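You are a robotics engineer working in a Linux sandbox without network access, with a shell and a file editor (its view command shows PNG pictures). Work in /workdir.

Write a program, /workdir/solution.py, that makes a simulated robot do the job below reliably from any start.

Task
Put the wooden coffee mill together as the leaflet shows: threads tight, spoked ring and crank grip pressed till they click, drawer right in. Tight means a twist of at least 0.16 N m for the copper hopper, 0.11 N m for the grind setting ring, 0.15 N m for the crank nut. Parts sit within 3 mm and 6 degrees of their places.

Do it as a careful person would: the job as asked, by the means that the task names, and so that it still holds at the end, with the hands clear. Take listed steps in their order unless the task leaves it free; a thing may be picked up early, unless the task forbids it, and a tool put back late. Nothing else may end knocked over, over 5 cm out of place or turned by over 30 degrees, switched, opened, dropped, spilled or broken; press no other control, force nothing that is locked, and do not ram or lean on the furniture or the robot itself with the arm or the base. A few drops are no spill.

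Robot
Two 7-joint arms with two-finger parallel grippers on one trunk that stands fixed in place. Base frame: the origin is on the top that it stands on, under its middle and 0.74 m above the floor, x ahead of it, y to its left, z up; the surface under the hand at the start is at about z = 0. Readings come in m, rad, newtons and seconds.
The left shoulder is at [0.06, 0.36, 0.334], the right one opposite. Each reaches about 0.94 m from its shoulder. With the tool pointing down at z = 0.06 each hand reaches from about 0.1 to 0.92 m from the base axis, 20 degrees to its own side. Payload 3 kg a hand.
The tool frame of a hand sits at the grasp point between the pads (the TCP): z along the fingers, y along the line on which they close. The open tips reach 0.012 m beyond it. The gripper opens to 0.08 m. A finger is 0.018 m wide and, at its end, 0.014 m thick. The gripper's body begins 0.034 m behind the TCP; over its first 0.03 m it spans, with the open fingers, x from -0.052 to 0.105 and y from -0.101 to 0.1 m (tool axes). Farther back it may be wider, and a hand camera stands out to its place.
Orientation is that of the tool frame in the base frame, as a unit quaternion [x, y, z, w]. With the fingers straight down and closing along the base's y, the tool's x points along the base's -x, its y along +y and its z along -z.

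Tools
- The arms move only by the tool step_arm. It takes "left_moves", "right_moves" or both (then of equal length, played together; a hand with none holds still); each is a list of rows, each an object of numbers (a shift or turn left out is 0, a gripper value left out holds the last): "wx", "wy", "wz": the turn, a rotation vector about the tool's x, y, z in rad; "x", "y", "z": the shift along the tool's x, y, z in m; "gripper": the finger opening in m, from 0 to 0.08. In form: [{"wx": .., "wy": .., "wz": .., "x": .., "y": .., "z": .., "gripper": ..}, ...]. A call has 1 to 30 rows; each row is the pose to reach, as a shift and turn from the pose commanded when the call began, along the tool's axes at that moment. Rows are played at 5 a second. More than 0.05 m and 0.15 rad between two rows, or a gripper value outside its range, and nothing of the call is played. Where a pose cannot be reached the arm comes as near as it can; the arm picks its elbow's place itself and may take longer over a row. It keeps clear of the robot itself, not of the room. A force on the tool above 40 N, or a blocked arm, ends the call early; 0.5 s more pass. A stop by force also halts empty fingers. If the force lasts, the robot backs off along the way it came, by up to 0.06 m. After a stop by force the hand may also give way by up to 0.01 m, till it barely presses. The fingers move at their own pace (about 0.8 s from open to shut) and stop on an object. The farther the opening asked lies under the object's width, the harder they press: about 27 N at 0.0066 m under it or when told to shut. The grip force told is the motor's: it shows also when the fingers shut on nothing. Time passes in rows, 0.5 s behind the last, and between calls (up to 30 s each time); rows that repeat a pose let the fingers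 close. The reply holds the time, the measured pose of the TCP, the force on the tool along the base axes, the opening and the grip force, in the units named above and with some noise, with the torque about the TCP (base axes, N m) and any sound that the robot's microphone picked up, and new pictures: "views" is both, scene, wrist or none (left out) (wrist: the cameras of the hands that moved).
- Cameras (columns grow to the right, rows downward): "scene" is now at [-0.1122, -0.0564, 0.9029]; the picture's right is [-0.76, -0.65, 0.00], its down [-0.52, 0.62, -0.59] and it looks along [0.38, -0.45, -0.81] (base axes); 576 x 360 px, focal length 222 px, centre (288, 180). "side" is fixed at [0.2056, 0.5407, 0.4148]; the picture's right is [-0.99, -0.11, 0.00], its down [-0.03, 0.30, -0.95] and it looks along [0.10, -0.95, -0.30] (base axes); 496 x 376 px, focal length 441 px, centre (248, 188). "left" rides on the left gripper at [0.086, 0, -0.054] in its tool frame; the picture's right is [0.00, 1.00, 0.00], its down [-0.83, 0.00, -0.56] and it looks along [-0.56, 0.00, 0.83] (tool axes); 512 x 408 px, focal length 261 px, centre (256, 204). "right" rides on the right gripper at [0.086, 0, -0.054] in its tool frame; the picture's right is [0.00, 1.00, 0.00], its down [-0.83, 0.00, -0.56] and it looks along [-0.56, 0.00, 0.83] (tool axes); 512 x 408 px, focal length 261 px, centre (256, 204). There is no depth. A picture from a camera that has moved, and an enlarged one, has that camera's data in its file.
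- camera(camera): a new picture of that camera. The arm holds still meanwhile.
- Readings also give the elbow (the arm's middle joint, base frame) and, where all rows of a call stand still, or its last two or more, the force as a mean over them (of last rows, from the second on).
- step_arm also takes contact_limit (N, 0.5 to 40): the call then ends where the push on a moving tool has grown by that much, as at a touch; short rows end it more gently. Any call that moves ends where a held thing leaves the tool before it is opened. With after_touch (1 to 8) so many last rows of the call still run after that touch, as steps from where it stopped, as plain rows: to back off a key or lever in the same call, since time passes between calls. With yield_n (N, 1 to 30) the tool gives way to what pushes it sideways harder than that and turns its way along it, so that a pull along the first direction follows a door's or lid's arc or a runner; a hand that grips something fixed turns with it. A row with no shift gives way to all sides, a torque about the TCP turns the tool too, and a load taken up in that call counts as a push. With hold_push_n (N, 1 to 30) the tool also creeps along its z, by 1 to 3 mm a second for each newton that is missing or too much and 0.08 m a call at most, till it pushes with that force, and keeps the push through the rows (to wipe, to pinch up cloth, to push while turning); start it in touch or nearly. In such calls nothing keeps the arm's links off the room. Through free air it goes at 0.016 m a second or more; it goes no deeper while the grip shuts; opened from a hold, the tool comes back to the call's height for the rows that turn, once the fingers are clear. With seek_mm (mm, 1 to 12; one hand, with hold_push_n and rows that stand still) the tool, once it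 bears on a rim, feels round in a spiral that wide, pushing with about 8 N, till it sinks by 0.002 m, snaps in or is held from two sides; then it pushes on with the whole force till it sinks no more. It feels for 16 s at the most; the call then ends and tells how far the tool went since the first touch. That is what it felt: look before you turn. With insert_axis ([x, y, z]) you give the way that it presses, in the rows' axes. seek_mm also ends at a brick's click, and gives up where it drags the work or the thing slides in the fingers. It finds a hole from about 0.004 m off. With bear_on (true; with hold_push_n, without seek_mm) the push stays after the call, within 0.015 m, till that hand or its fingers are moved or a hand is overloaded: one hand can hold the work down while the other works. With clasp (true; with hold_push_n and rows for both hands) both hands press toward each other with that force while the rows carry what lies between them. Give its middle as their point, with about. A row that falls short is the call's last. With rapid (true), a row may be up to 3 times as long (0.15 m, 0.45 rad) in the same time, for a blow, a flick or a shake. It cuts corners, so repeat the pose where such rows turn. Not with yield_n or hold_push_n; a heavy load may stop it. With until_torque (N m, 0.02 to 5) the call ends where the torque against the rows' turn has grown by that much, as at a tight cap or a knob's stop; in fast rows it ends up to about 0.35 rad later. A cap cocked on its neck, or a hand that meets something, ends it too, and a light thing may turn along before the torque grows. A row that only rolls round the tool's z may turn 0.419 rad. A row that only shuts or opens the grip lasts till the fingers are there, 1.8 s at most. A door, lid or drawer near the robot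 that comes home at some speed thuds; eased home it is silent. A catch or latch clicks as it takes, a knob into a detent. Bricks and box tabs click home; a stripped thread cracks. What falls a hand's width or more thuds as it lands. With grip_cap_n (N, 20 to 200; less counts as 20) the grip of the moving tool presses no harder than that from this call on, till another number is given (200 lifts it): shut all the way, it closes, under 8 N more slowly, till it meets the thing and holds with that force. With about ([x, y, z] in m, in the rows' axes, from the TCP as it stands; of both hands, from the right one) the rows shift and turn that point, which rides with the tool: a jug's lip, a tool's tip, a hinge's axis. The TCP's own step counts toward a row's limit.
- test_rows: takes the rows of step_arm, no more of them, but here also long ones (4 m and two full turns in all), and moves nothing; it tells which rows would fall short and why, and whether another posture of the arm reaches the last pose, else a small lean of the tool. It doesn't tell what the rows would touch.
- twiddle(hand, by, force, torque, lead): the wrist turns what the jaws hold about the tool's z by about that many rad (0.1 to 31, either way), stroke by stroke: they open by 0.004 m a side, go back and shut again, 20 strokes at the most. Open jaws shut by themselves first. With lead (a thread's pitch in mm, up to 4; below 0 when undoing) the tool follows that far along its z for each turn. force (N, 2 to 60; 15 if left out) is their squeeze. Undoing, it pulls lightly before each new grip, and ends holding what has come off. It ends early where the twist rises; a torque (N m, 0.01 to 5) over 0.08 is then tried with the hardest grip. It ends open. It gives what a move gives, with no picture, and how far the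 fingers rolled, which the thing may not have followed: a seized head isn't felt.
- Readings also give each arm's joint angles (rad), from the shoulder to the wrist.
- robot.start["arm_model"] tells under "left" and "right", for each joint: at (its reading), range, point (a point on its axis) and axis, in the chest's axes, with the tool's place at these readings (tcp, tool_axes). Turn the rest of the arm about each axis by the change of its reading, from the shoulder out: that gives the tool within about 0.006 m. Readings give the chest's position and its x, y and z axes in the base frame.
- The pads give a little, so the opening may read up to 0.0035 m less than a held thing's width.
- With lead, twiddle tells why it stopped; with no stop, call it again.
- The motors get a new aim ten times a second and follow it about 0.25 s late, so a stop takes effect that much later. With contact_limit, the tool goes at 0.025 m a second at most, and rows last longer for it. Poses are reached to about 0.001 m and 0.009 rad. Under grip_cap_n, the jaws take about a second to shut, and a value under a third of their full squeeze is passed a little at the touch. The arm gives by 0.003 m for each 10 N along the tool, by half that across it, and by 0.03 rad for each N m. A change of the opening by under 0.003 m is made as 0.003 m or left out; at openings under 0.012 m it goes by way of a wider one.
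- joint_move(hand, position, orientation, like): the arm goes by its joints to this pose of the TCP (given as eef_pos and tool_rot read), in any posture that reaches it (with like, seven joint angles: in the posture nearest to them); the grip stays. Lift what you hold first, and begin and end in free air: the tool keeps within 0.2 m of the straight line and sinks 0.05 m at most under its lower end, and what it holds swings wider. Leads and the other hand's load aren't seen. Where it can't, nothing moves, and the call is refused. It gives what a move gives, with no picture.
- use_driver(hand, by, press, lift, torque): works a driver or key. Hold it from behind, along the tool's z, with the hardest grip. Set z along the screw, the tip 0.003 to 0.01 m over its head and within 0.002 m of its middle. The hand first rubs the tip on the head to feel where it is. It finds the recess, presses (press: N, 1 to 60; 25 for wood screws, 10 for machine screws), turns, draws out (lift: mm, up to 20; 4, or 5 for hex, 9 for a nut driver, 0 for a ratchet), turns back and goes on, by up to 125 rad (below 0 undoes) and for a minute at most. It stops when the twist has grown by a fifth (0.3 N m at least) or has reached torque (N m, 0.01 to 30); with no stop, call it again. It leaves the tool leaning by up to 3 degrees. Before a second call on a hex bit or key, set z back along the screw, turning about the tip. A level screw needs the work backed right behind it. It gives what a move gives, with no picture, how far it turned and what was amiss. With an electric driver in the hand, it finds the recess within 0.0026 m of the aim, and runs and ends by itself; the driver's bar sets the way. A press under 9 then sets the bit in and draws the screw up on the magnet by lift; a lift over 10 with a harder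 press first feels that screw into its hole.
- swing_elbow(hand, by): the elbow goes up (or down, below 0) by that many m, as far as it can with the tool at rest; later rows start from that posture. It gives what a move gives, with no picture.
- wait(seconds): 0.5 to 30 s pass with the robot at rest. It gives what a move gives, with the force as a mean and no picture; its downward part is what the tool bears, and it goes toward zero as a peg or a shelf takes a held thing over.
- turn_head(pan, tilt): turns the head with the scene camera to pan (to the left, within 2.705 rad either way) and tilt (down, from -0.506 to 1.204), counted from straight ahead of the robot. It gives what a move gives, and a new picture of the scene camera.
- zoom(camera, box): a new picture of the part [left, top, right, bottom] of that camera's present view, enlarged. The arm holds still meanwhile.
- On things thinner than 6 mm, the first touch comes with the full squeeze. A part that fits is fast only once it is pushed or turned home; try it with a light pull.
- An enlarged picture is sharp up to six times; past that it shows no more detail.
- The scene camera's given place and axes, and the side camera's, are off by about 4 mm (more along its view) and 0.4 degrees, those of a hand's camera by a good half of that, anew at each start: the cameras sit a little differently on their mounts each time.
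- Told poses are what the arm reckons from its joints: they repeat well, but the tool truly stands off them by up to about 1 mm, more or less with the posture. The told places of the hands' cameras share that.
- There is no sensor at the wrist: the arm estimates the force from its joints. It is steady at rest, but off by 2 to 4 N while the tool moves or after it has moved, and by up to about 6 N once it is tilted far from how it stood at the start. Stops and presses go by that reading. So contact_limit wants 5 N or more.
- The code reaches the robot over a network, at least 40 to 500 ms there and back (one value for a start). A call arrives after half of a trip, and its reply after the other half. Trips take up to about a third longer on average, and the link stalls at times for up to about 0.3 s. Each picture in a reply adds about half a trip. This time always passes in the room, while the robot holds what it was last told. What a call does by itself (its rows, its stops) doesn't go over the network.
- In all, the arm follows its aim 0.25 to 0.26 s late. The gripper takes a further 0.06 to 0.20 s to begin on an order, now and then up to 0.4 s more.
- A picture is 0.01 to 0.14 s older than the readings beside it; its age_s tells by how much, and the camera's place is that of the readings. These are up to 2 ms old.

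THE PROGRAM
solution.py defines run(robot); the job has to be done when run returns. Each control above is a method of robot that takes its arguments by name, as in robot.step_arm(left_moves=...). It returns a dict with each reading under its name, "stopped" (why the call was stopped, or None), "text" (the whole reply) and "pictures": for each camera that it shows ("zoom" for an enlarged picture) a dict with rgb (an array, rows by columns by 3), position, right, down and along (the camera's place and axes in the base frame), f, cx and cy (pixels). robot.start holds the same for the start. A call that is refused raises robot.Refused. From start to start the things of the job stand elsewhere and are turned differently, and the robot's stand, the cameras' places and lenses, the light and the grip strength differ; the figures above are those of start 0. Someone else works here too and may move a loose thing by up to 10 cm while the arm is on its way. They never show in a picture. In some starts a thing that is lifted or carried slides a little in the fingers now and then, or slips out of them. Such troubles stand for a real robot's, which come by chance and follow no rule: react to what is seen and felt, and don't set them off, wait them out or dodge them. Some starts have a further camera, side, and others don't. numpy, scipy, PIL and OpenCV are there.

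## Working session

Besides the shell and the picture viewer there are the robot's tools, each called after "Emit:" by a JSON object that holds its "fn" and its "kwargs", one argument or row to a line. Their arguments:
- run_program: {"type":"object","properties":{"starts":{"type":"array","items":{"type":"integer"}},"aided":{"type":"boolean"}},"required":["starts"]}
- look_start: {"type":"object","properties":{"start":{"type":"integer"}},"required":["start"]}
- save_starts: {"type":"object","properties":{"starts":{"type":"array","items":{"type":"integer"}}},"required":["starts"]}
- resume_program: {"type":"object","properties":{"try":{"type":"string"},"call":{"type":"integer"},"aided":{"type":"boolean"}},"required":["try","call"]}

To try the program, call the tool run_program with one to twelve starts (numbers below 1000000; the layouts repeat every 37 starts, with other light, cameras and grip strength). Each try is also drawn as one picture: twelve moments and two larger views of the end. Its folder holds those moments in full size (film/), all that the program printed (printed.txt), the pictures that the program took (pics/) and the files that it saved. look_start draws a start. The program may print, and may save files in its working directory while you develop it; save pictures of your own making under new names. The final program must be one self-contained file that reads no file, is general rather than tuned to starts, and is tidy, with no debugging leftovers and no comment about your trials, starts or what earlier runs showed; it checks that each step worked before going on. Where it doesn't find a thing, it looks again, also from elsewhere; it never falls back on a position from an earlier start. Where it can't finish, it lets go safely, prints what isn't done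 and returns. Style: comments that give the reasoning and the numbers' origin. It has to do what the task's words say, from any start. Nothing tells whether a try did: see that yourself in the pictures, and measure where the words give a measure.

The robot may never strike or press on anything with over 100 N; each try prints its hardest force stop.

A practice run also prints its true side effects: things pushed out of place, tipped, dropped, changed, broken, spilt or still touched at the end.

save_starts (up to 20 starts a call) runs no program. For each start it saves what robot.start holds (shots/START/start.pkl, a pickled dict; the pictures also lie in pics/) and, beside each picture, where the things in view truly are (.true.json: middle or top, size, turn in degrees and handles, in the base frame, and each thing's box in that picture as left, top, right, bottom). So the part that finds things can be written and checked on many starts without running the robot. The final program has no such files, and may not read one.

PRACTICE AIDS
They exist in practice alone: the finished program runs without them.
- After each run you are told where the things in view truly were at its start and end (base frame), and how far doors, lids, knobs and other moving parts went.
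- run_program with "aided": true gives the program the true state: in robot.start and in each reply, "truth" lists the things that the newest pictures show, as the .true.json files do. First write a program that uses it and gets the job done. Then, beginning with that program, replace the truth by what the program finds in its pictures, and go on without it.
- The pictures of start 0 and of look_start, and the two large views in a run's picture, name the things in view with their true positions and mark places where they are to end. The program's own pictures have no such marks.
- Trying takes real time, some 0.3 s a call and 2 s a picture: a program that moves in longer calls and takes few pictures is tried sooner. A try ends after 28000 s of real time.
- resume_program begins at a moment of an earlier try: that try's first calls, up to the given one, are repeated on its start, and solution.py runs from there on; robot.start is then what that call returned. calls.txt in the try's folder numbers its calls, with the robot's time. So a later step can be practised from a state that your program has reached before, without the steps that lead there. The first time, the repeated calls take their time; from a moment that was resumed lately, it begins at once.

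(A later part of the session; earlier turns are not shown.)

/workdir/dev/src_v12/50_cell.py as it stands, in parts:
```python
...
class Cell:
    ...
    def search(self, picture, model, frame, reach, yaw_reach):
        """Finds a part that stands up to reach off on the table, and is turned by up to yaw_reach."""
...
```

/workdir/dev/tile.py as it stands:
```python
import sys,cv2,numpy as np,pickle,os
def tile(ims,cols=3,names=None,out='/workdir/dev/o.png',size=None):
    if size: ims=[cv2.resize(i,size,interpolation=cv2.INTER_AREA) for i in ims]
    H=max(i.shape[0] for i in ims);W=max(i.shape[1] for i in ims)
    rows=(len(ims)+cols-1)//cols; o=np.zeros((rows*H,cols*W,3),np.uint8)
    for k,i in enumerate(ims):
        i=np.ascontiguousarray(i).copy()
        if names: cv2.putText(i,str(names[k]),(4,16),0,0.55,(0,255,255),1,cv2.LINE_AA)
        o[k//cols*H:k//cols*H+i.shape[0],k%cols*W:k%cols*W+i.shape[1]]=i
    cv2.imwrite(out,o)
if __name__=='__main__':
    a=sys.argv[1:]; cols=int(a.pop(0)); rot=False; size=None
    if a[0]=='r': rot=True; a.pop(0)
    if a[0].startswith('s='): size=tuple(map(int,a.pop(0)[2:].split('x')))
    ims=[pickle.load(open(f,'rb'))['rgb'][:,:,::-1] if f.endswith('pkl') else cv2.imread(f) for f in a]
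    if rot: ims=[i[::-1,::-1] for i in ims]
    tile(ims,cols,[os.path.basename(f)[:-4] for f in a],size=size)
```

```bash
cd /workdir; cat dev/src/55_planning.py | sed -n 1,120p
```

```text
# --------------------------------------------------------------------------------------
# Planning: which arm takes a part, by which hold, and what has to be moved first.
# Costs are on the scale of Arm.strain, where an easy posture costs about 1.
# --------------------------------------------------------------------------------------
PAD = np.array([(x, 0, z) for x in np.linspace(-8.4, 8.4, 7) for z in np.linspace(-5.6, 12, 11)]) * MM
YAWS = np.arange(0, 360, 20) * DEG
HAND_GAP = 2.5 * MM         # least room between the hand and a thing beside it
LOAD_GAP = 6 * MM           # the same for a load, of which only points on the skin are checked
LIFT = 0.08                 # from this height above its grasp the camera has a part in the middle
CLEARING_COST = 2.5         # for each part that has to be put aside first
STAGING_COST = 2.5          # for setting the part itself down and taking it anew
FAILURE_COST = 1.5          # for each time that a hold has gone wrong
TIP = 15 * DEG              # let go like this a part rocks onto its base; the bush, the least steady, topples at 24


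class Hold:
    """One way to grasp a part: the tool's pose in the part's frame, and the width there."""

    def __init__(self, tool, width, cost):
        self.tool, self.width, self.cost = tool, width, cost
        self.opening = min(width + 14 * MM, OPEN)
        self.least = max(width - 4.5 * MM, 0.5 * MM)      # the pads give by up to 3.5 mm
        self.lean = tilt_of(tool @ np.diag([1, -1, -1, 1]))
        # Whether it can both take a lying part and stand it on the table, if need be a little tipped.
        tipped = swung(tool, np.zeros(3), TIP * unit(np.cross(UP, tool[:3, 2])))
        clears_table = (carry(tipped, HAND_BALLS[:, :3])[:, 2] > HAND_BALLS[:, 3]).all()
        self.rights = 30 * DEG < self.lean < 70 * DEG and clears_table


def holds(width, band, pitches, at=(0, 0), yaws=(0,), cost=0.0):
    """Holds whose pads reach down to the foot of a band of heights (mm) and bear on it at a place.

    The pitches (degrees) come in the order of preference."""
    found = []
    for yaw, (rank, pitch) in itertools.product(yaws, enumerate(pitches)):
        rot = hand_rot(yaw * DEG, pitch * DEG)
        pad = PAD @ rot.T
        height = band[0] * MM - pad[:, 2].min()
        bearing = pad[pad[:, 2] + height <= band[1] * MM].mean(0)
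        place = np.r_[np.array(at) * MM - bearing[:2], height]
        found.append(Hold(pose(place, rot), width * MM, cost + 0.3 * rank))
    return found


# Up to 55 degrees a hold can put a part on the mill; the steeper ones are for lying parts.
LEANS = (0, 20, -20, 35, -35, 45, -45, 55, -55, 10, -10, 68, -68, 79, -79, 90, -90)

# The band of each hold is what stays free once the part is on the mill. Over the shaft,
# whose tip would meet the palm, the planner finds that only the leaning holds will do.
HOLDS = {
    MILL: holds(51.2, (71.5, 80), (0,), yaws=range(0, 360, 30)),
    # Across both walls or on one; the more the fingers lean, the farther back they clear the front.
    DRAWER: [hold for side in (1, -1) for rank, pitch in enumerate((15, 30, 0)) for hold in
             holds(74, (12, 34), [side * pitch], (0, pitch / 4 - 20), [-90 * side], 0.3 * rank)
             + holds(3.7, (17, 34), [side * pitch], (35.15, pitch / 4 - 14), [-90 * side], 1.5 + 0.3 * rank)
             + holds(3.7, (17, 34), [side * pitch], (-35.15, pitch / 4 - 14), [-90 * side], 1.5 + 0.3 * rank)]
    + [hold for side in (1, -1) for hold in
       holds(74, (12, 34), side * np.array([-15, -30]), (0, 10), [-90 * side], 2.0)
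       + holds(3.7, (17, 34), (0, 20, -20), (0, 54.65), [90 + 90 * side], 2.0)],
    BURR: holds(42, (11, 19), LEANS),
    SHAFT: holds(8, (84, 103), LEANS),
    HOPPER: holds(59.2, (32, 54), (40, 35, 45, 0, 20, -20, -45, 55, 88, -88)),
    SPOKED: holds(23.2, (12.5, 20), (35, 45, 0, 20, -20, -45)),
    BUSH: holds(20, (17, 23), LEANS),
    SETTING: holds(39.8, (9, 20), LEANS),
    SPACER: holds(20, (1.5, 9), LEANS),
    # With its arm towards the camera the crank hides the shaft.
    CRANK: holds(18, (1.5, 10), (0, 20, -20)) + holds(18, (1.5, 10), (0, 20, -20), yaws=(180,), cost=2.0),
    NUT: holds(24.4, (4.5, 14), LEANS),
    # The ball sits where the pads' grooves cross, 3 mm beyond the TCP.
    GRIP: [Hold(pose((0, 0, 0.0235), hand_rot(0, pitch * DEG)) @ pose((0, 0, -0.003)), 0.0288, 0.3 * rank)
           for rank, pitch in enumerate(LEANS)],
}


# Holds that only serve to put a part elsewhere: a lying part by its ends (a tube by the top of
# its wall), the crank by its pin or its arm (the last of these when it lies on its flank), the
# drawer by the far ends of its walls.
SPARE_HOLDS = {model: [Hold(pose((up * MM, 0, model.height / 2), turn(1, -np.pi / 2) @ turn(2, side)),
                            model.height, 2.0) for side in (np.pi / 2, -np.pi / 2)]
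               for model, up in {BURR: 19, HOPPER: 28, BUSH: 3, SETTING: 10, SPACER: 3, NUT: 3, GRIP: 3}.items()}
SPARE_HOLDS[CRANK] = (holds(7, (11, 23), (0, 20), (72, 0), range(0, 360, 30), 2.0)
                      + holds(13.4, (1.5, 8.7), (0, 25, -25, 50), (40, 0), (0, 180), 2.0)
                      + holds(7, (11, 23), (59,), (72, 0), (90, 270), 2.3)
                      + [Hold(pose((CRANK_LENGTH / 2, 0, 0.005), turn(0, side) @ turn(2, spin)), 7.5 * MM, 2.0)
                         for side in (np.pi / 2, -np.pi / 2) for spin in (0, np.pi)])
SPARE_HOLDS[DRAWER] = [hold for side in (1, -1) for hold in
                       holds(3.7, (17, 34), (0, 25, -25, 50), (35.15 * side, 25), (90, -90), 2.0)
                       + holds(3.7, (17, 34), (45, -45), (0, 54.65), (90 + 90 * side,), 2.6)]
# A part that has landed upside down is taken by a hold that is upside down, too.
UPSIDE_DOWN = turn(1, np.pi)
for part, size in {HOPPER: (59.2, (32, 54)), BUSH: (13.8, (11, 23)), SETTING: (39.8, (9, 20)),
                   NUT: (24.4, (4.5, 14))}.items():
    SPARE_HOLDS[part] += [Hold(pose(part.height * UP, UPSIDE_DOWN) @ hold.tool, hold.width, 2.0)
                          for hold in holds(*size, (35, -35, 45, -45, 55, -55))]
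# In a tight place the hand may come askew; the fingers turn the part their way as they shut.
SKEWS = np.array([0, 6, -6, 13, -13, 21, -21, 30, -30]) * DEG


def all_holds(model):
    return HOLDS[model] + SPARE_HOLDS.get(model, [])


def way_down(tool, rise):
    return [shifted(tool, rise * UP), tool]


def cheapest(options):
    return min(filter(None, options), key=lambda option: option.cost, default=None)


class Planner:
    def __init__(self, cell):
        self.cell = cell

    def best_way(self, arm, ways, opening, thing=None, in_hand=None, may_clear=False, other_joints=REST,
                 least=HAND_GAP):
        """The cheapest of several ways (lists of tool poses), or None.
```

```bash
cd /workdir; grep -n -B60 "crank does not go down" runs/044_start9/printed.txt | cut -c1-200 | tail -75; echo ------; grep -n -A32 "crank does not go down" runs/044_start9/printed.txt | cut -c1-200
```

```text
144-[395] step_arm l {'contact_limit': 7.0} [ 422.9 -130.9  184.4] F [1.6, 0.0, -0.5] T [0.17, 0.08, 0.1] w 17.9 | stopped in row 6 (left hand): touch
145-[398]   fit064 in hand moved [-0.1  -0.02  0.07] [-0.01  0.03  0.02] [0.73, 0.73, 0.68, 0.61]
146-[399]   fit065 mill at [ 422.28 -129.98    0.67] yaw -98.0 tilt 0.0 share 0.88 ERR [0.3 0. ] along -0.1 side l
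147-[400]   fit066 burr shaft at [ 422.13 -130.67   58.67] yaw -98.0 tilt 0.0 share 0.80 ERR [ 0.1 -0.7] along 0.6 side l
148-[400]   guide [-0.15 -0.68 -0.  ] turn 0
149-[402] step_arm l {'contact_limit': 7.0} [ 421.6 -130.7  184.4] F [1.9, 0.7, -0.1] T [0.05, 0.08, 0.05] w 17.9 | stopped in row 25 (left hand): touch
150-[403] step_arm l {'contact_limit': 7.0} [ 421.8 -130.7  184.4] F [1.7, 1.2, -0.1] T [0.03, 0.11, 0.07] w 17.9 | stopped in row 5 (left hand): touch
151-[405] step_arm l {'contact_limit': 7.0} [ 422.2 -130.8  184.5] F [0.8, 2.8, -0.6] T [-0.11, 0.03, 0.06] w 17.9 | stopped in row 8 (left hand): touch
152-[406] step_arm l {'contact_limit': 7.0} [ 422.2 -130.8  184.5] F [1.4, 3.1, -0.3] T [-0.15, 0.09, 0.06] w 17.9 | stopped in row 6 (left hand): touch
153-[408] step_arm l {'contact_limit': 7.0} [ 421.8 -130.9  184.3] F [1.5, 0.9, 1.7] T [0.03, 0.18, 0.01] w 17.9 | stopped in row 8 (left hand): touch
154-[409] step_arm l {'contact_limit': 7.0} [ 422.  -130.8  184.3] F [1.9, 1.8, 1.7] T [-0.09, 0.2, -0.01] w 17.9 | stopped in row 6 (left hand): touch
155-[412]   fit067 in hand moved [ 0.13 -0.   -0.08] [-0.08  0.06  0.07] [0.74, 0.74, 0.7, 0.6]
156-[413]   fit068 mill at [ 422.09 -130.22    0.63] yaw -98.0 tilt 0.0 share 0.88 ERR [-0.9 -0.2] along 0.3 side l
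157-[414]   fit069 burr shaft at [ 422.05 -130.92   58.63] yaw -98.0 tilt 0.0 share 0.79 ERR [ 0.1 -0.9] along 0.9 side l
158-[414]   guide [-0.04 -0.7   0.  ] turn 0
159-[416] step_arm l {'contact_limit': 7.0} [ 422.2 -130.8  184.4] F [0.6, 0.6, 1.3] T [0.02, 0.15, -0.08] w 17.9 | stopped in row 26 (left hand): touch
160-[417] step_arm l {'contact_limit': 7.0} [ 422.4 -130.8  184.4] F [0.9, -0.7, 1.5] T [0.17, 0.21, -0.05] w 17.9 | stopped in row 7 (left hand): touch
161-[419] step_arm l {'contact_limit': 7.0} [ 422.5 -130.9  184.4] F [1.4, -1.2, 0.6] T [0.24, 0.19, -0.02] w 17.9 | stopped in row 9 (left hand): touch
162-[420] step_arm l {'contact_limit': 7.0} [ 422.7 -130.9  184.3] F [2.3, -0.7, 0.7] T [0.21, 0.23, -0.03] w 17.9 | stopped in row 7 (left hand): touch
163-[422] step_arm l {'contact_limit': 7.0} [ 421.3 -130.8  184.3] F [2.2, 0.5, 2.3] T [0.25, 0.24, -0.02] w 17.9 | stopped in row 7 (left hand): touch
164-[423] step_arm l {'contact_limit': 7.0} [ 421.4 -130.8  184.3] F [2.1, -0.3, 2.3] T [0.26, 0.21, -0.01] w 17.9 | stopped in row 6 (left hand): touch
165-[425] step_arm l {'contact_limit': 7.0} [ 421.8 -131.   184.4] F [3.0, 1.2, 1.2] T [0.13, 0.29, 0.01] w 17.9 | stopped in row 5 (left hand): touch
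166-[426] step_arm l {'contact_limit': 7.0} [ 421.9 -131.   184.4] F [2.6, 0.6, 1.4] T [0.18, 0.27, -0.03] w 17.9 | stopped in row 4 (left hand): touch
167-[428] step_arm l {'contact_limit': 7.0} [ 421.5 -130.7  184.2] F [2.0, 1.4, 0.5] T [-0.02, 0.31, 0.01] w 17.9 | stopped in row 7 (left hand): touch
168-[429] step_arm l {'contact_limit': 7.0} [ 421.6 -130.6  184.2] F [2.2, 0.7, 0.7] T [0.1, 0.33, 0.0] w 17.9 | stopped in row 6 (left hand): touch
169-[432]   fit070 in hand moved [-0.06  0.06 -0.  ] [0.04 0.08 0.08] [0.75, 0.73, 0.69, 0.6]
170-[433]   fit071 mill at [ 422.   -130.16    0.59] yaw -98.0 tilt 0.0 share 0.87 ERR [-1.  -0.2] along 0.2 side l
171-[434]   fit072 burr shaft at [ 422.01 -130.88   58.59] yaw -98.0 tilt 0.0 share 0.80 ERR [-1.  -0.9] along 1.0 side l
172-[434]   guide [ 0.01 -0.72 -0.  ] turn -3
173-[436] step_arm l {'contact_limit': 7.0} [ 421.5 -131.4  196.9] F [2.4, -0.5, 1.0] T [0.17, 0.23, 0.12] w 17.9 | stopped in row 9 (left hand): touch
174-[437] step_arm l {'contact_limit': 7.0} [ 421.2 -131.   196.9] F [1.6, 0.0, 0.4] T [0.19, 0.22, 0.06] w 17.9 | stopped in row 7 (left hand): touch
175-[439] step_arm l {'contact_limit': 7.0} [ 422.2 -132.4  197. ] F [3.0, -1.2, -0.5] T [0.31, 0.36, 0.07] w 17.9 | stopped in row 7 (left hand): touch
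176-[440] step_arm l {'contact_limit': 7.0} [ 422.1 -132.1  197. ] F [3.3, -0.3, -0.9] T [0.19, 0.34, 0.05] w 17.9 | stopped in row 6 (left hand): touch
177-[442] step_arm l {'contact_limit': 7.0} [ 421.6 -129.9  184.3] F [3.6, -0.6, -0.6] T [0.15, 0.23, 0.01] w 17.9 | stopped in row 24 (left hand): touch
178-[443] step_arm l {'contact_limit': 7.0} [ 421.3 -129.4  184.3] F [3.1, -0.9, -0.9] T [0.18, 0.18, 0.02] w 17.9 | stopped in row 7 (left hand): touch
179-[445] step_arm l {'contact_limit': 7.0} [ 421.3 -130.8  184.4] F [2.4, 0.4, 0.2] T [0.11, 0.17, -0.02] w 17.9 | stopped in row 8 (left hand): touch
180-[446] step_arm l {'contact_limit': 7.0} [ 421.5 -130.8  184.4] F [2.8, 0.3, 0.3] T [0.14, 0.18, 0.0] w 17.9 | stopped in row 6 (left hand): touch
181-[448] step_arm l {'contact_limit': 7.0} [ 422.1 -130.7  184.5] F [2.0, 0.9, 0.9] T [0.03, 0.17, 0.01] w 17.9 | stopped in row 7 (left hand): touch
182-[449] step_arm l {'contact_limit': 7.0} [ 422.3 -130.7  184.5] F [1.8, 1.0, 0.6] T [0.03, 0.18, -0.01] w 17.9 | stopped in row 6 (left hand): touch
183-[452]   fit073 in hand moved [ 0.06 -0.04  0.03] [-0.03 -0.01 -0.04] [0.76, 0.76, 0.71, 0.6]
184-[453]   fit074 mill at [ 422.14 -130.2     0.5 ] yaw -98.1 tilt 0.0 share 0.86 ERR [-0.9 -0.2] along 0.3 side l
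185-[454]   fit075 burr shaft at [ 422.31 -130.82   58.5 ] yaw -98.1 tilt 0.0 share 0.78 ERR [-0.7 -0.8] along 0.9 side l
186-[454]   guide [ 0.17 -0.61 -0.  ] turn -6
187-[456] step_arm l {'contact_limit': 7.0} [ 422.5 -130.4  184.2] F [1.7, 0.2, 1.5] T [0.15, 0.14, 0.05] w 17.9 | stopped in row 25 (left hand): touch
188-[457] step_arm l {'contact_limit': 7.0} [ 422.6 -130.4  184.2] F [0.9, -0.4, 1.8] T [0.2, 0.01, 0.04] w 17.9 | stopped in row 6 (left hand): touch
189-[459] step_arm l {'contact_limit': 7.0} [ 422.6 -131.   184.4] F [2.3, 0.4, -0.7] T [0.16, 0.15, 0.06] w 17.9 | stopped in row 6 (left hand): touch
190-[460] step_arm l {'contact_limit': 7.0} [ 422.5 -131.   184.4] F [2.1, 0.5, -0.3] T [0.13, 0.13, 0.09] w 17.9 | stopped in row 5 (left hand): touch
191-[462] step_arm l {'contact_limit': 7.0} [ 422.  -130.9  184.4] F [0.9, -1.1, -0.5] T [0.27, 0.04, 0.04] w 17.9 | stopped in row 9 (left hand): touch
192-[463] step_arm l {'contact_limit': 7.0} [ 422.2 -130.8  184.3] F [1.2, -0.4, -0.9] T [0.23, 0.04, 0.06] w 17.9 | stopped in row 6 (left hand): touch
193-[466]   fit076 in hand moved [ 0.12  0.04 -0.17] [0.07 0.16 0.09] [0.7, 0.7, 0.7, 0.61]
194-[467]   fit077 mill at [ 422.29 -130.33    0.41] yaw -98.0 tilt 0.0 share 0.86 ERR [-0.7 -0.3] along 0.5 side l
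195-[468]   fit078 burr shaft at [ 422.49 -130.85   58.41] yaw -98.0 tilt 0.0 share 0.79 ERR [-0.5 -0.8] along 0.9 side l
196-[468]   guide [ 0.19 -0.52  0.  ] turn -3
197-[470] step_arm l {'contact_limit': 7.0} [ 422.2 -131.4  196.9] F [1.5, -0.1, 0.2] T [0.16, 0.17, -0.01] w 17.9 | stopped in row 10 (left hand): touch
198-[471] step_arm l {'contact_limit': 7.0} [ 422.4 -131.6  196.9] F [1.2, 0.0, 0.4] T [0.17, 0.13, -0.02] w 17.9 | stopped in row 6 (left hand): touch
199-[473] step_arm l {'contact_limit': 7.0} [ 423.7 -131.3  196.9] F [1.3, -1.3, -0.4] T [0.21, 0.16, 0.01] w 17.9 | stopped in row 9 (left hand): touch
200-[474] step_arm l {'contact_limit': 7.0} [ 423.4 -130.7  184.5] F [2.0, 0.8, -0.2] T [0.0, 0.31, 0.06] w 17.9 | stopped in row 21 (left hand): touch
201-[475] step_arm l {'contact_limit': 7.0} [ 423.4 -130.7  184.5] F [2.3, 0.9, 0.3] T [-0.01, 0.32, 0.06] w 17.9 | stopped in row 5 (left hand): touch
202-[477] step_arm l {'contact_limit': 7.0} [ 422.1 -130.5  184.4] F [3.1, 0.1, 0.6] T [0.18, 0.32, -0.02] w 17.9 | stopped in row 7 (left hand): touch
203-[478] step_arm l {'contact_limit': 7.0} [ 422.2 -130.5  184.4] F [1.7, 0.3, 1.6] T [0.13, 0.2, -0.02] w 17.9 | stopped in row 5 (left hand): touch
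204:Trouble: the crank does not go down to its place. Trying again.
------
204:Trouble: the crank does not go down to its place. Trying again.
205-[501]   fit079 mill at [ 421.31 -131.02    0.33] yaw -98.1 tilt 0.0 share 0.91 ERR [-1.7 -1. ] along -1.5 side s
206-[501] scan fit080 None holde 0.96 crank 0.77 grip 0.84 t84 nut 0.82 | missing ['crank grip'] 29s
207-[507] scan fit081 left grip 0.76 t84 | missing [] 19s
208-[513]   fit082 mill at [ 421.55 -131.15   -0.07] yaw -98.1 tilt 0.0 share 0.90 ERR [-1.4 -1.2] along -1.4 side r
209-[514] square -0.0
210-[514] plan crank right cost 2.9+0.7 w18 pitch 20 skew 0 in way [] uses [('r', 0.6), ('r', 0.7), ('l', 1.0)] 2.7s
211-[518]   fit083 crank at [206.35 -86.1    0.03] yaw 156.3 tilt 0.0 share 0.90 ERR [ 0.4 -0.7] along -0.6 side r
212-[526]   fit084 in hand moved [ 0.54 -0.05 -0.31] [ 0.18  2.35 -0.1 ] [0.96, 0.94, 0.9, 0.92]
213-[527]   fit085 mill at [ 421.58 -130.78    0.12] yaw -98.3 tilt 0.0 share 0.87 ERR [-1.4 -0.8] along -1.3 side r
214-[528]   fit086 burr shaft at [ 422.15 -130.81   58.12] yaw -98.3 tilt 0.0 share 0.86 ERR [-0.8 -0.8] along -0.7 side r
215-[528]   guide [ 0.57 -0.03 -0.  ] turn 3
216-[531] step_arm r {'contact_limit': 7.0} [ 423.3 -131.   177. ] F [-0.2, 0.2, 0.4] T [0.19, 0.08, 0.12] w 17.7 | stopped in row 8 (right hand): touch
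217-[532] step_arm r {'contact_limit': 7.0} [ 423.4 -131.   177. ] F [-0.4, 0.1, 0.5] T [0.22, 0.07, 0.15] w 17.7 | stopped in row 4 (right hand): touch
218-[532]   landed crank [ -0.01   1.04 161.61]
219-[534] ===== screw_on crank nut t 1258 real 2371
220-[534] plan crank nut right cost 1.1+0.4 w24 pitch 0 skew 0 in way [] uses [('r', 0.4)] 1.4s
221-[538]   fit087 crank nut at [344.68  45.36   0.15] yaw 0.0 tilt 0.0 share 0.90 ERR [-0.3 -1.6] along -1.6 side r
222-[546]   fit088 in hand moved [ 0.26 -0.06 -0.91] [ 0.3  -0.32 -0.  ] [0.85, 0.86, 0.85, 0.85]
223-[547]   fit089 mill at [ 421.53 -131.03    0.13] yaw -98.2 tilt 0.0 share 0.85 ERR [-1.5 -1. ] along -1.5 side r
224-[548]   fit090 burr shaft at [ 422.52 -130.82   58.13] yaw -98.2 tilt 0.0 share 0.81 ERR [-0.5 -0.8] along -0.5 side r
225-[548]   guide [ 0.99  0.21 -0.  ] turn 0
226-[550] step_arm r {'contact_limit': 7.0} [ 422.  -130.7  192.3] F [0.3, 0.9, -0.1] T [-0.05, -0.01, 0.18] w 24.0 | stopped in row 26 (right hand): touch
227-[551] step_arm r {'contact_limit': 7.0} [ 422.  -130.6  192.3] F [0.2, 0.7, 0.3] T [-0.08, 0.06, 0.11] w 24.0 | stopped in row 5 (right hand): touch
228-[551]   landed crank nut [ -0.51   0.48 176.48]
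229-[555] twiddle r {'by': 31, 'force': 15, 'torque': 0.25, 'lead': 0.8} [ 422.  -129.9  189.9] F [-0.8, 1.5, -0.2] T [-0.14, -0.25, -0.03] w 38.4 | fingers rolled: 16.93 / strokes: 6
230-[556] twiddle r {'by': 31, 'force': 15, 'torque': 0.25, 'lead': 0.8} [ 421.5 -130.5  186.6] F [0.1, 1.1, -0.7] T [0.03, -0.04, 0.09] w 37.4 | fingers rolled: 15.708 / strokes: 6
231-[557] twiddle r {'by': 31, 'force': 15, 'torque': 0.25, 'lead': 0.8} [ 420.9 -130.3  184.6] F [0.3, 0.8, -0.5] T [-0.03, -0.15, 0.06] w 37.2 | fingers rolled: 10.961 / strokes: 6 / stopped: the tw
232-[558] twiddle r {'by': 31, 'force': 15, 'torque': 0.25, 'lead': 0.8} [ 421.1 -130.2  184.1] F [0.9, -0.2, -1.4] T [0.15, 0.13, -0.01] w 36.9 | fingers rolled: 1.012 / strokes: 2 / stopped: the twi
233-[570]   fit091 mill at [ 421.55 -131.27   -0.19] yaw -98.2 tilt 0.0 share 0.81 ERR [-0.5 -1.3] along -0.4 side r
234-[571]   fit092 crank at [ 421.41 -130.59  161.07] yaw 97.4 tilt 0.3 share 0.89 
235-[574]   fit093 mill at [ 421.54 -130.96   -0.02] yaw -98.0 tilt 0.0 share 0.85 ERR [-0.5 -1. ] along -0.5 side r
236-[575]   fit094 crank nut at [ 421.53 -130.64  171.14] yaw -58.0 tilt 0.0 share 0.81 ERR [-0.5 -0.6] along -0.5 side r
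```

```bash
cd /workdir; P=runs/052_start87/pics; python3 dev/tile.py 4 $P/464_zoom.png $P/466_zoom.png $P/475_zoom.png $P/477_zoom.png $P/490_zoom.png $P/492_zoom.png $P/510_zoom.png $P/512_zoom.png $P/531_zoom.png $P/533_zoom.png $P/545_zoom.png $P/547_zoom.png $P/607_zoom.png $P/609_zoom.png $P/618_zoom.png $P/620_zoom.png
```

```text
(no output)
```

View /workdir/dev/o.png

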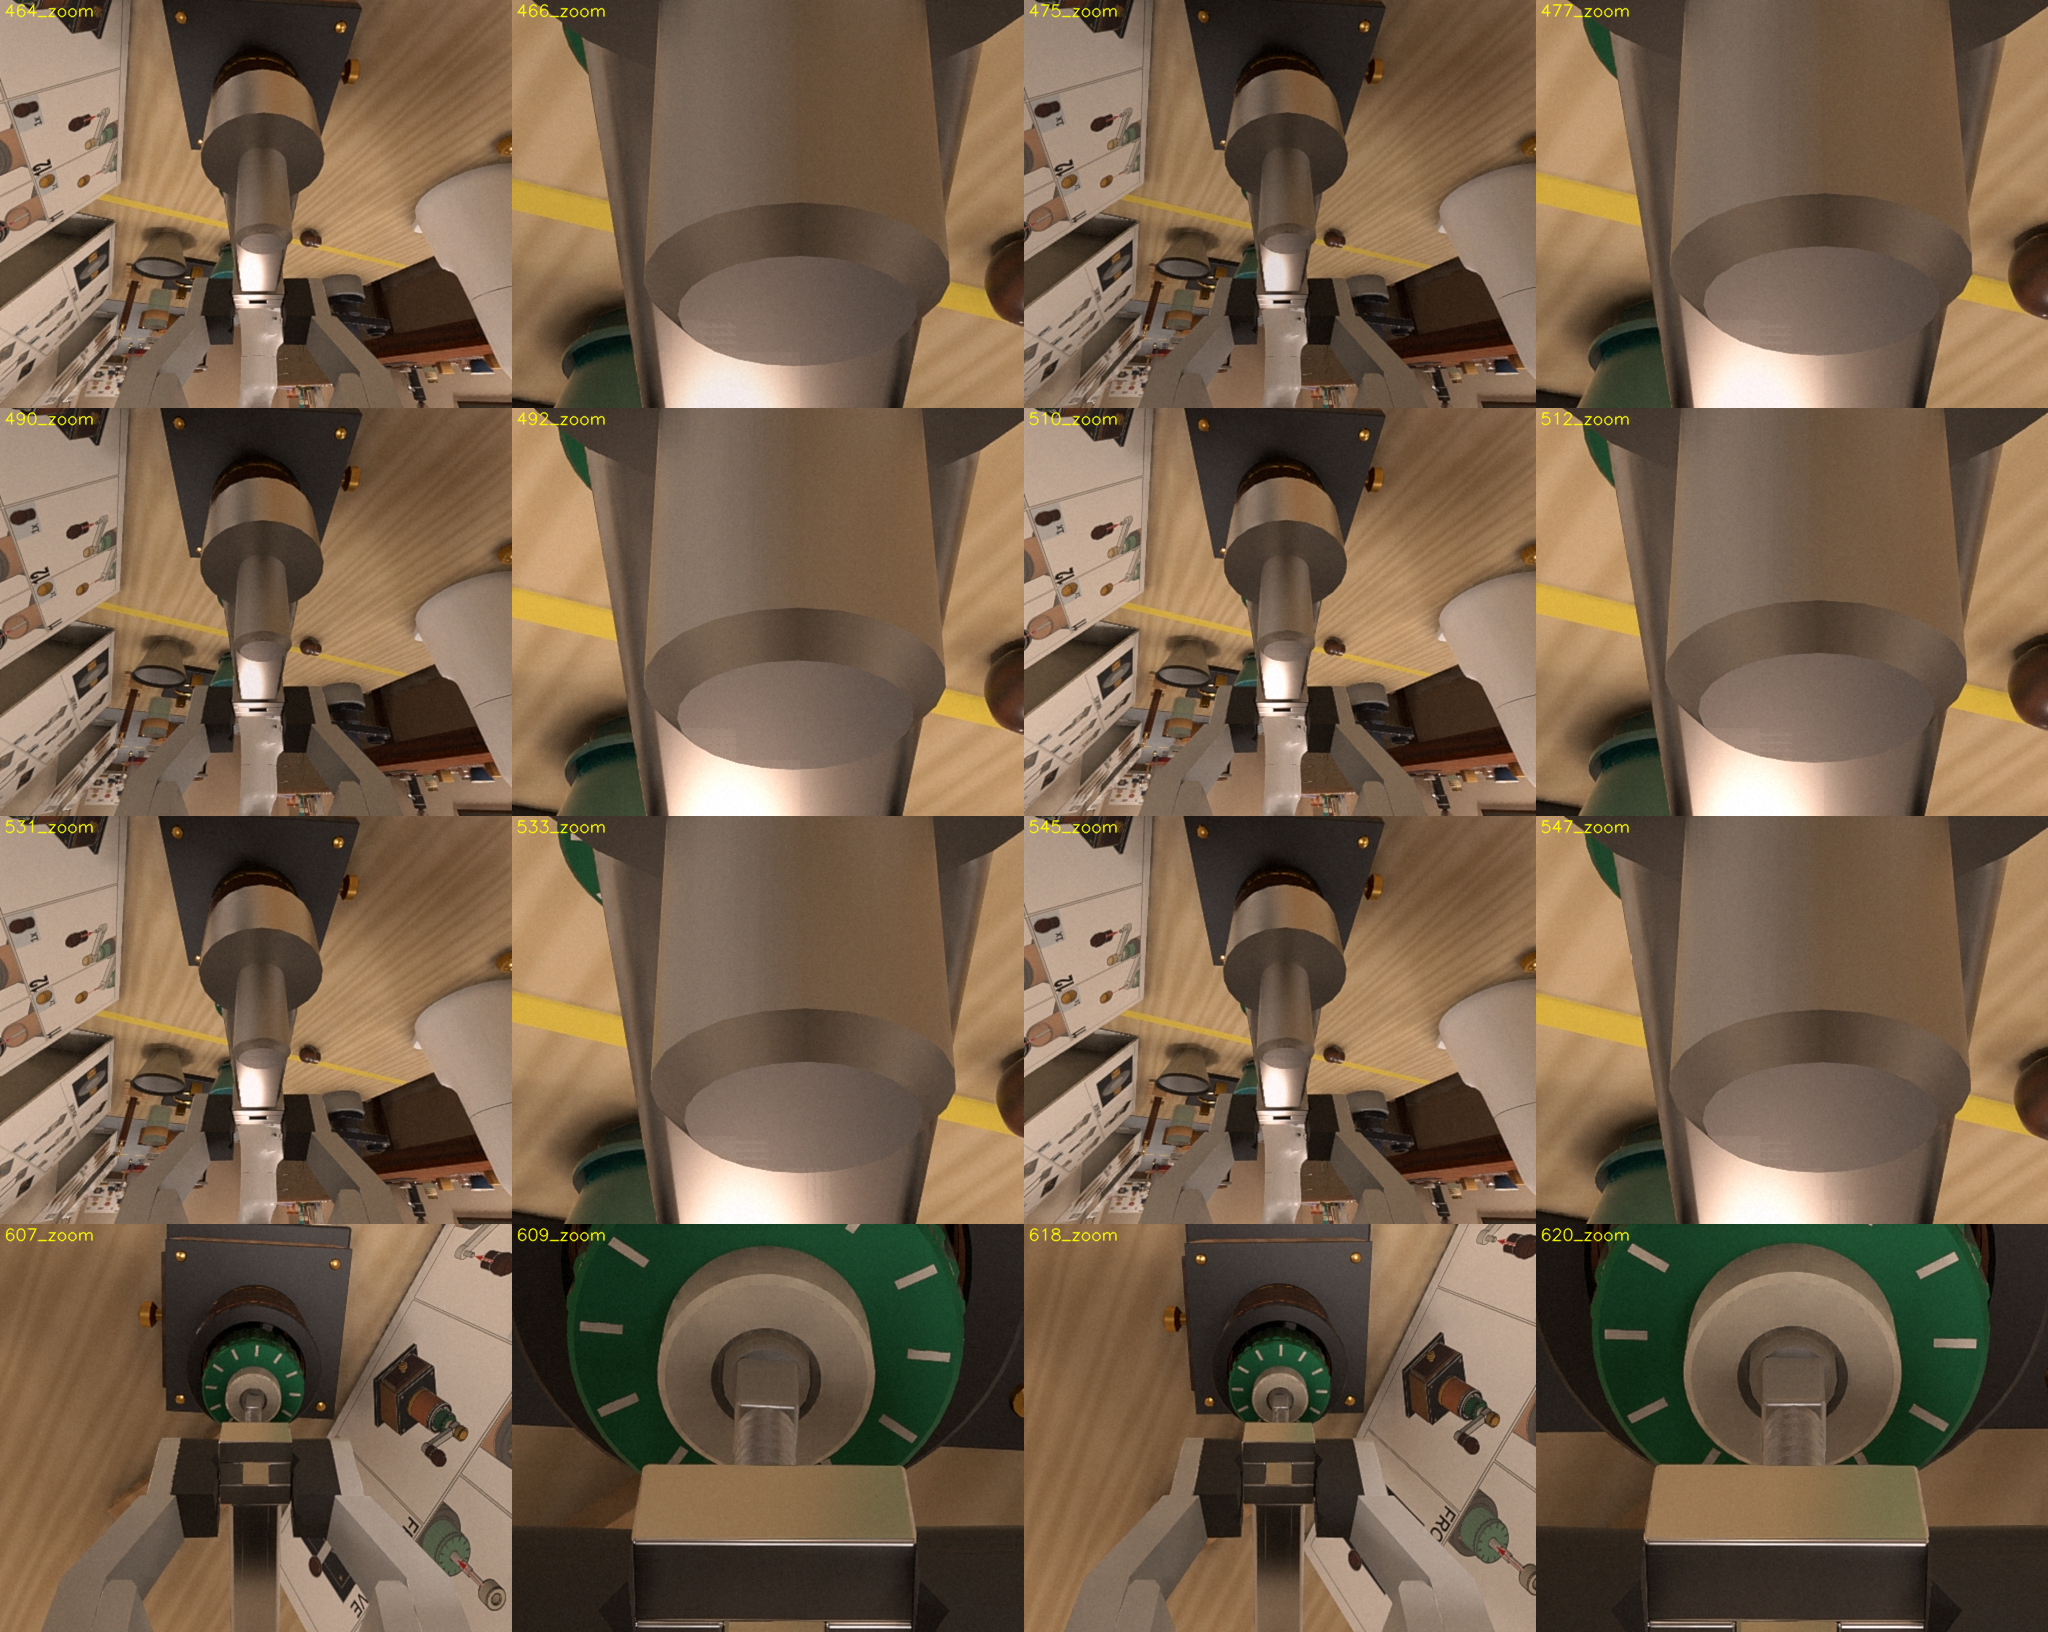

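```bash
cd /workdir; cat > dev/t41.py <<'EOF'
import glob,re
for p in sorted(glob.glob('runs/04[2-9]_*/printed.txt')):
    t=open(p).read()
    m=re.search(r'===== put_on crank t(.*?)(landed crank \[.*?\]|does not go down)',t,re.S)
    if not m: continue
    s=m.group(1)
    plan=re.findall(r'plan crank (\w+) cost ([\d.+]+) w18 pitch (-?\d+)',s)
    zs=[(re.findall(r'[-\d.]+',a),f) for a,f in re.findall(r"step_arm \w \{'contact_limit': 7.0\} \[(.*?)\] F (\[.*?\])",s)]
    zs=[float(z[0][2]) for z in zs if float(z[0][2])>150]
    ih=re.findall(r'in hand moved (\[.*?\]) (\[.*?\])',s)
    print(p[5:16],plan[-1:] ,len(zs)//2,' '.join('%.0f'%z for z in zs[1::2]),ih[:1],re.findall(r'guide (\[.*?\]) turn (-?\d+)',s)[:1])
EOF
python3 dev/t41.py
```

```text
042_start0/ [('left', '2.5+1.5', '0')] 0  [('[-7.84 -0.25 -3.71]', '[  0.55 -17.3    0.06]')] []
042_start13 [('right', '8.6+0.7', '20')] 2 186 177 [('[-0.39 -0.07  0.43]', '[0.07 1.81 0.5 ]')] []
042_start20 [('left', '2.4+1.1', '0')] 5 184 184 184 184 175 [('[ 0.19 -0.02 -0.09]', '[0.25 0.26 0.21]')] []
042_start22 [('left', '2.2+1.2', '0')] 3 184 184 184 [('[0.02 0.01 0.23]', '[ 0.15 -0.05 -0.15]')] []
042_start30 [('right', '3.1+1.3', '0')] 0  [('[ 0.32 -0.17  0.73]', '[0.25 0.01 0.2 ]')] []
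042_start31 [('right', '1.6+0.8', '0')] 1 175 [('[-0.25 -0.26  0.26]', '[ 0.11  0.29 -0.54]')] []
042_start7/ [('right', '1.7+0.7', '0')] 21 184 184 184 184 184 184 184 184 184 184 184 184 184 184 184 184 184 184 184 184 184 [('[0.17 0.   0.23]', '[0.11 0.15 0.24]')] []
043_start18 [('left', '1.9+1.1', '0')] 0  [('[-0.46  0.03 -0.18]', '[ 0.1  -0.07 -0.26]')] [('[-0.2  -0.37  0.  ]', '0')]
043_start20 [('left', '2.5+1.1', '0')] 0  [('[-0.23 -0.03 -0.15]', '[ 0.08 -0.3   0.27]')] [('[ 0.44 -0.2   0.  ]', '3')]
044_start1/ [('right', '2.5+0.6', '0')] 1 174 [('[-0.36  0.3  -0.34]', '[-0.26 -0.07 -0.09]')] [('[-0.62 -0.31  0.  ]', '0')]
044_start20 [('left', '2.5+1.1', '0')] 2 184 175 [('[-0.62  0.23  0.26]', '[-0.12 -0.48  0.24]')] [('[-0.21 -0.13  0.  ]', '3')]
044_start33 [('left', '2.6+1.1', '0')] 0  [('[-0.23 -0.01  0.02]', '[ 0.04 -0.14 -0.09]')] [('[0.1  0.31 0.  ]', '-3')]
044_start8/ [('right', '1.5+0.6', '0')] 1 175 [('[-0.24 -0.03 -0.1 ]', '[ 0.27 -0.32 -0.25]')] [('[-0.03 -0.06  0.  ]', '0')]
044_start9/ [('left', '1.9+0.7', '0')] 21 184 184 184 184 184 184 184 184 184 184 197 197 184 184 184 184 184 184 197 184 184 [('[ 1.33  0.03 -1.31]', '[ 0.28  5.79 -0.06]')] [('[-0.09 -0.67 -0.  ]', '-3')]
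045_start39 [('left', '4.3+1.4', '-20')] 6 186 186 186 186 186 177 [('[-0.29 -0.04  0.17]', '[ 0.24 -0.21 -0.02]')] [('[-0.3  -0.23  0.  ]', '6')]
045_start41 [('right', '1.9+0.6', '0')] 1 175 [('[0.28 0.01 0.19]', '[-0.14 -0.15 -0.09]')] [('[ 0.18 -0.19  0.  ]', '-6')]
045_start42 [('right', '2.0+1.0', '20')] 1 177 [('[0. 0. 0.]', '[0. 0. 0.]')] [('[-0.05  0.49  0.  ]', '-3')]
045_start43 [('left', '2.4+1.1', '0')] 0  [('[0.16 0.27 3.77]', '[-0.38  0.85 -0.06]')] [('[-0.38 -0.04 -0.  ]', '-3')]
045_start47 [('right', '1.7+0.6', '0')] 1 174 [('[ 0.33 -0.   -0.44]', '[-0.11 -0.14 -0.22]')] [('[-0.54 -0.27  0.  ]', '0')]
045_start48 [('left', '3.4+1.5', '20')] 3 187 187 187 [('[0.27 0.35 0.03]', '[-0.22  0.49 -0.38]')] [('[-0.   -0.02 -0.  ]', '3')]
045_start49 [('left', '2.1+1.1', '0')] 2 184 175 [('[-0.09 -0.03  0.14]', '[ 0.09  1.59 -0.03]')] [('[ 0.06 -0.45  0.  ]', '-3')]
045_start53 [('left', '2.3+1.0', '0')] 1 174 [('[-0.35  0.16  0.04]', '[-0.13 -0.09  0.2 ]')] [('[ 0.05 -0.27  0.  ]', '-3')]
045_start56 [('left', '2.3+1.0', '0')] 1 174 [('[ 0.02  0.08 -0.08]', '[-0.06 -0.1   0.07]')] [('[ 0.42 -0.29  0.  ]', '-3')]
045_start61 [('left', '2.2+1.0', '20')] 1 176 [('[-0.22 -0.14 -0.26]', '[0.05 0.88 0.44]')] [('[ 0.31 -0.83  0.  ]', '-3')]
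045_start63 [('right', '3.3+1.5', '-20')] 1 177 [('[-0.44 -0.08 -0.12]', '[-0.14  0.15 -0.1 ]')] [('[-0.17 -0.39  0.  ]', '-3')]
045_start73 [('right', '1.4+0.7', '0')] 1 175 [('[ 0.17  0.07 -0.18]', '[-0.03 -0.34 -0.12]')] [('[ 0.16 -0.05 -0.  ]', '3')]
046_start43 [('left', '2.6+1.0', '0')] 2 184 175 [('[ 0.06  0.2  -0.57]', '[-0.23  0.28  0.19]')] [('[ 0.24 -0.47  0.  ]', '-3')]
046_start61 [('left', '2.1+1.0', '20')] 2 186 177 [('[ 0.05 -0.1  -0.  ]', '[0.19 1.61 0.51]')] [('[ 0.35 -0.56 -0.  ]', '3')]
049_start51 [('right', '1.6+0.6', '20')] 3 186 186 177 [('[0.12 0.1  0.51]', '[-0.14 -0.52  0.35]')] [('[ 1.14 -0.78 -0.  ]', '3')]
049_start52 [('right', '1.3+0.6', '0')] 1 175 [('[ 0.02 -0.02 -0.31]', '[ 0.27 -0.29  0.23]')] [('[-0.06 -0.11  0.  ]', '3')]
049_start54 [('left', '3.5+1.1', '20')] 6 187 187 187 187 187 178 [('[ 0.27 -0.09  0.09]', '[-0.11  2.73  0.72]')] [('[ 0.36 -0.21  0.  ]', '0')]
049_start58 [('right', '1.9+0.8', '20')] 1 178 [('[ 0.86  0.01 -0.35]', '[-0.05  3.82  0.24]')] [('[ 0.13 -0.8   0.  ]', '0')]
049_start60 [('left', '2.5+1.1', '0')] 3 184 183 175 [('[-0.33  0.15 -0.32]', '[-0.07 -0.12  0.28]')] [('[ 0.35 -0.27  0.  ]', '0')]
049_start62 [('right', '1.5+0.7', '0')] 1 175 [('[-0.48  0.31 -0.08]', '[-0.22 -0.11  0.24]')] [('[-0.22  0.    0.  ]', '3')]
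049_start64 [('right', '1.6+0.8', '0')] 1 175 [('[ 0.41  0.14 -0.27]', '[0.06 0.69 0.2 ]')] [('[ 0.29 -0.25  0.  ]', '-3')]
049_start65 [('right', '1.9+1.1', '20')] 1 177 [('[-0.27 -0.18 -0.08]', '[ 0.02 -0.28 -0.37]')] [('[-0.37 -0.01  0.  ]', '0')]
049_start66 [('left', '5.5+1.6', '-20')] 5 186 186 186 186 177 [('[-0.2   0.01 -0.06]', '[ 0.08  0.03 -0.31]')] []
049_start69 [('left', '6.1+1.3', '-20')] 2 186 177 [('[-0.01  0.05 -0.25]', '[-0.26  0.21 -0.13]')] []
049_start71 [('left', '2.3+1.0', '0')] 2 184 175 [('[ 0.03  0.05 -0.35]', '[ 0.35 -0.12 -0.35]')] [('[ 0.44 -0.34  0.  ]', '-3')]
049_start72 [('left', '3.6+1.1', '0')] 1 174 [('[-0.1  -0.1  -0.38]', '[ 0.34 -0.06 -0.1 ]')] [('[ 0.08 -0.19  0.  ]', '3')]
```

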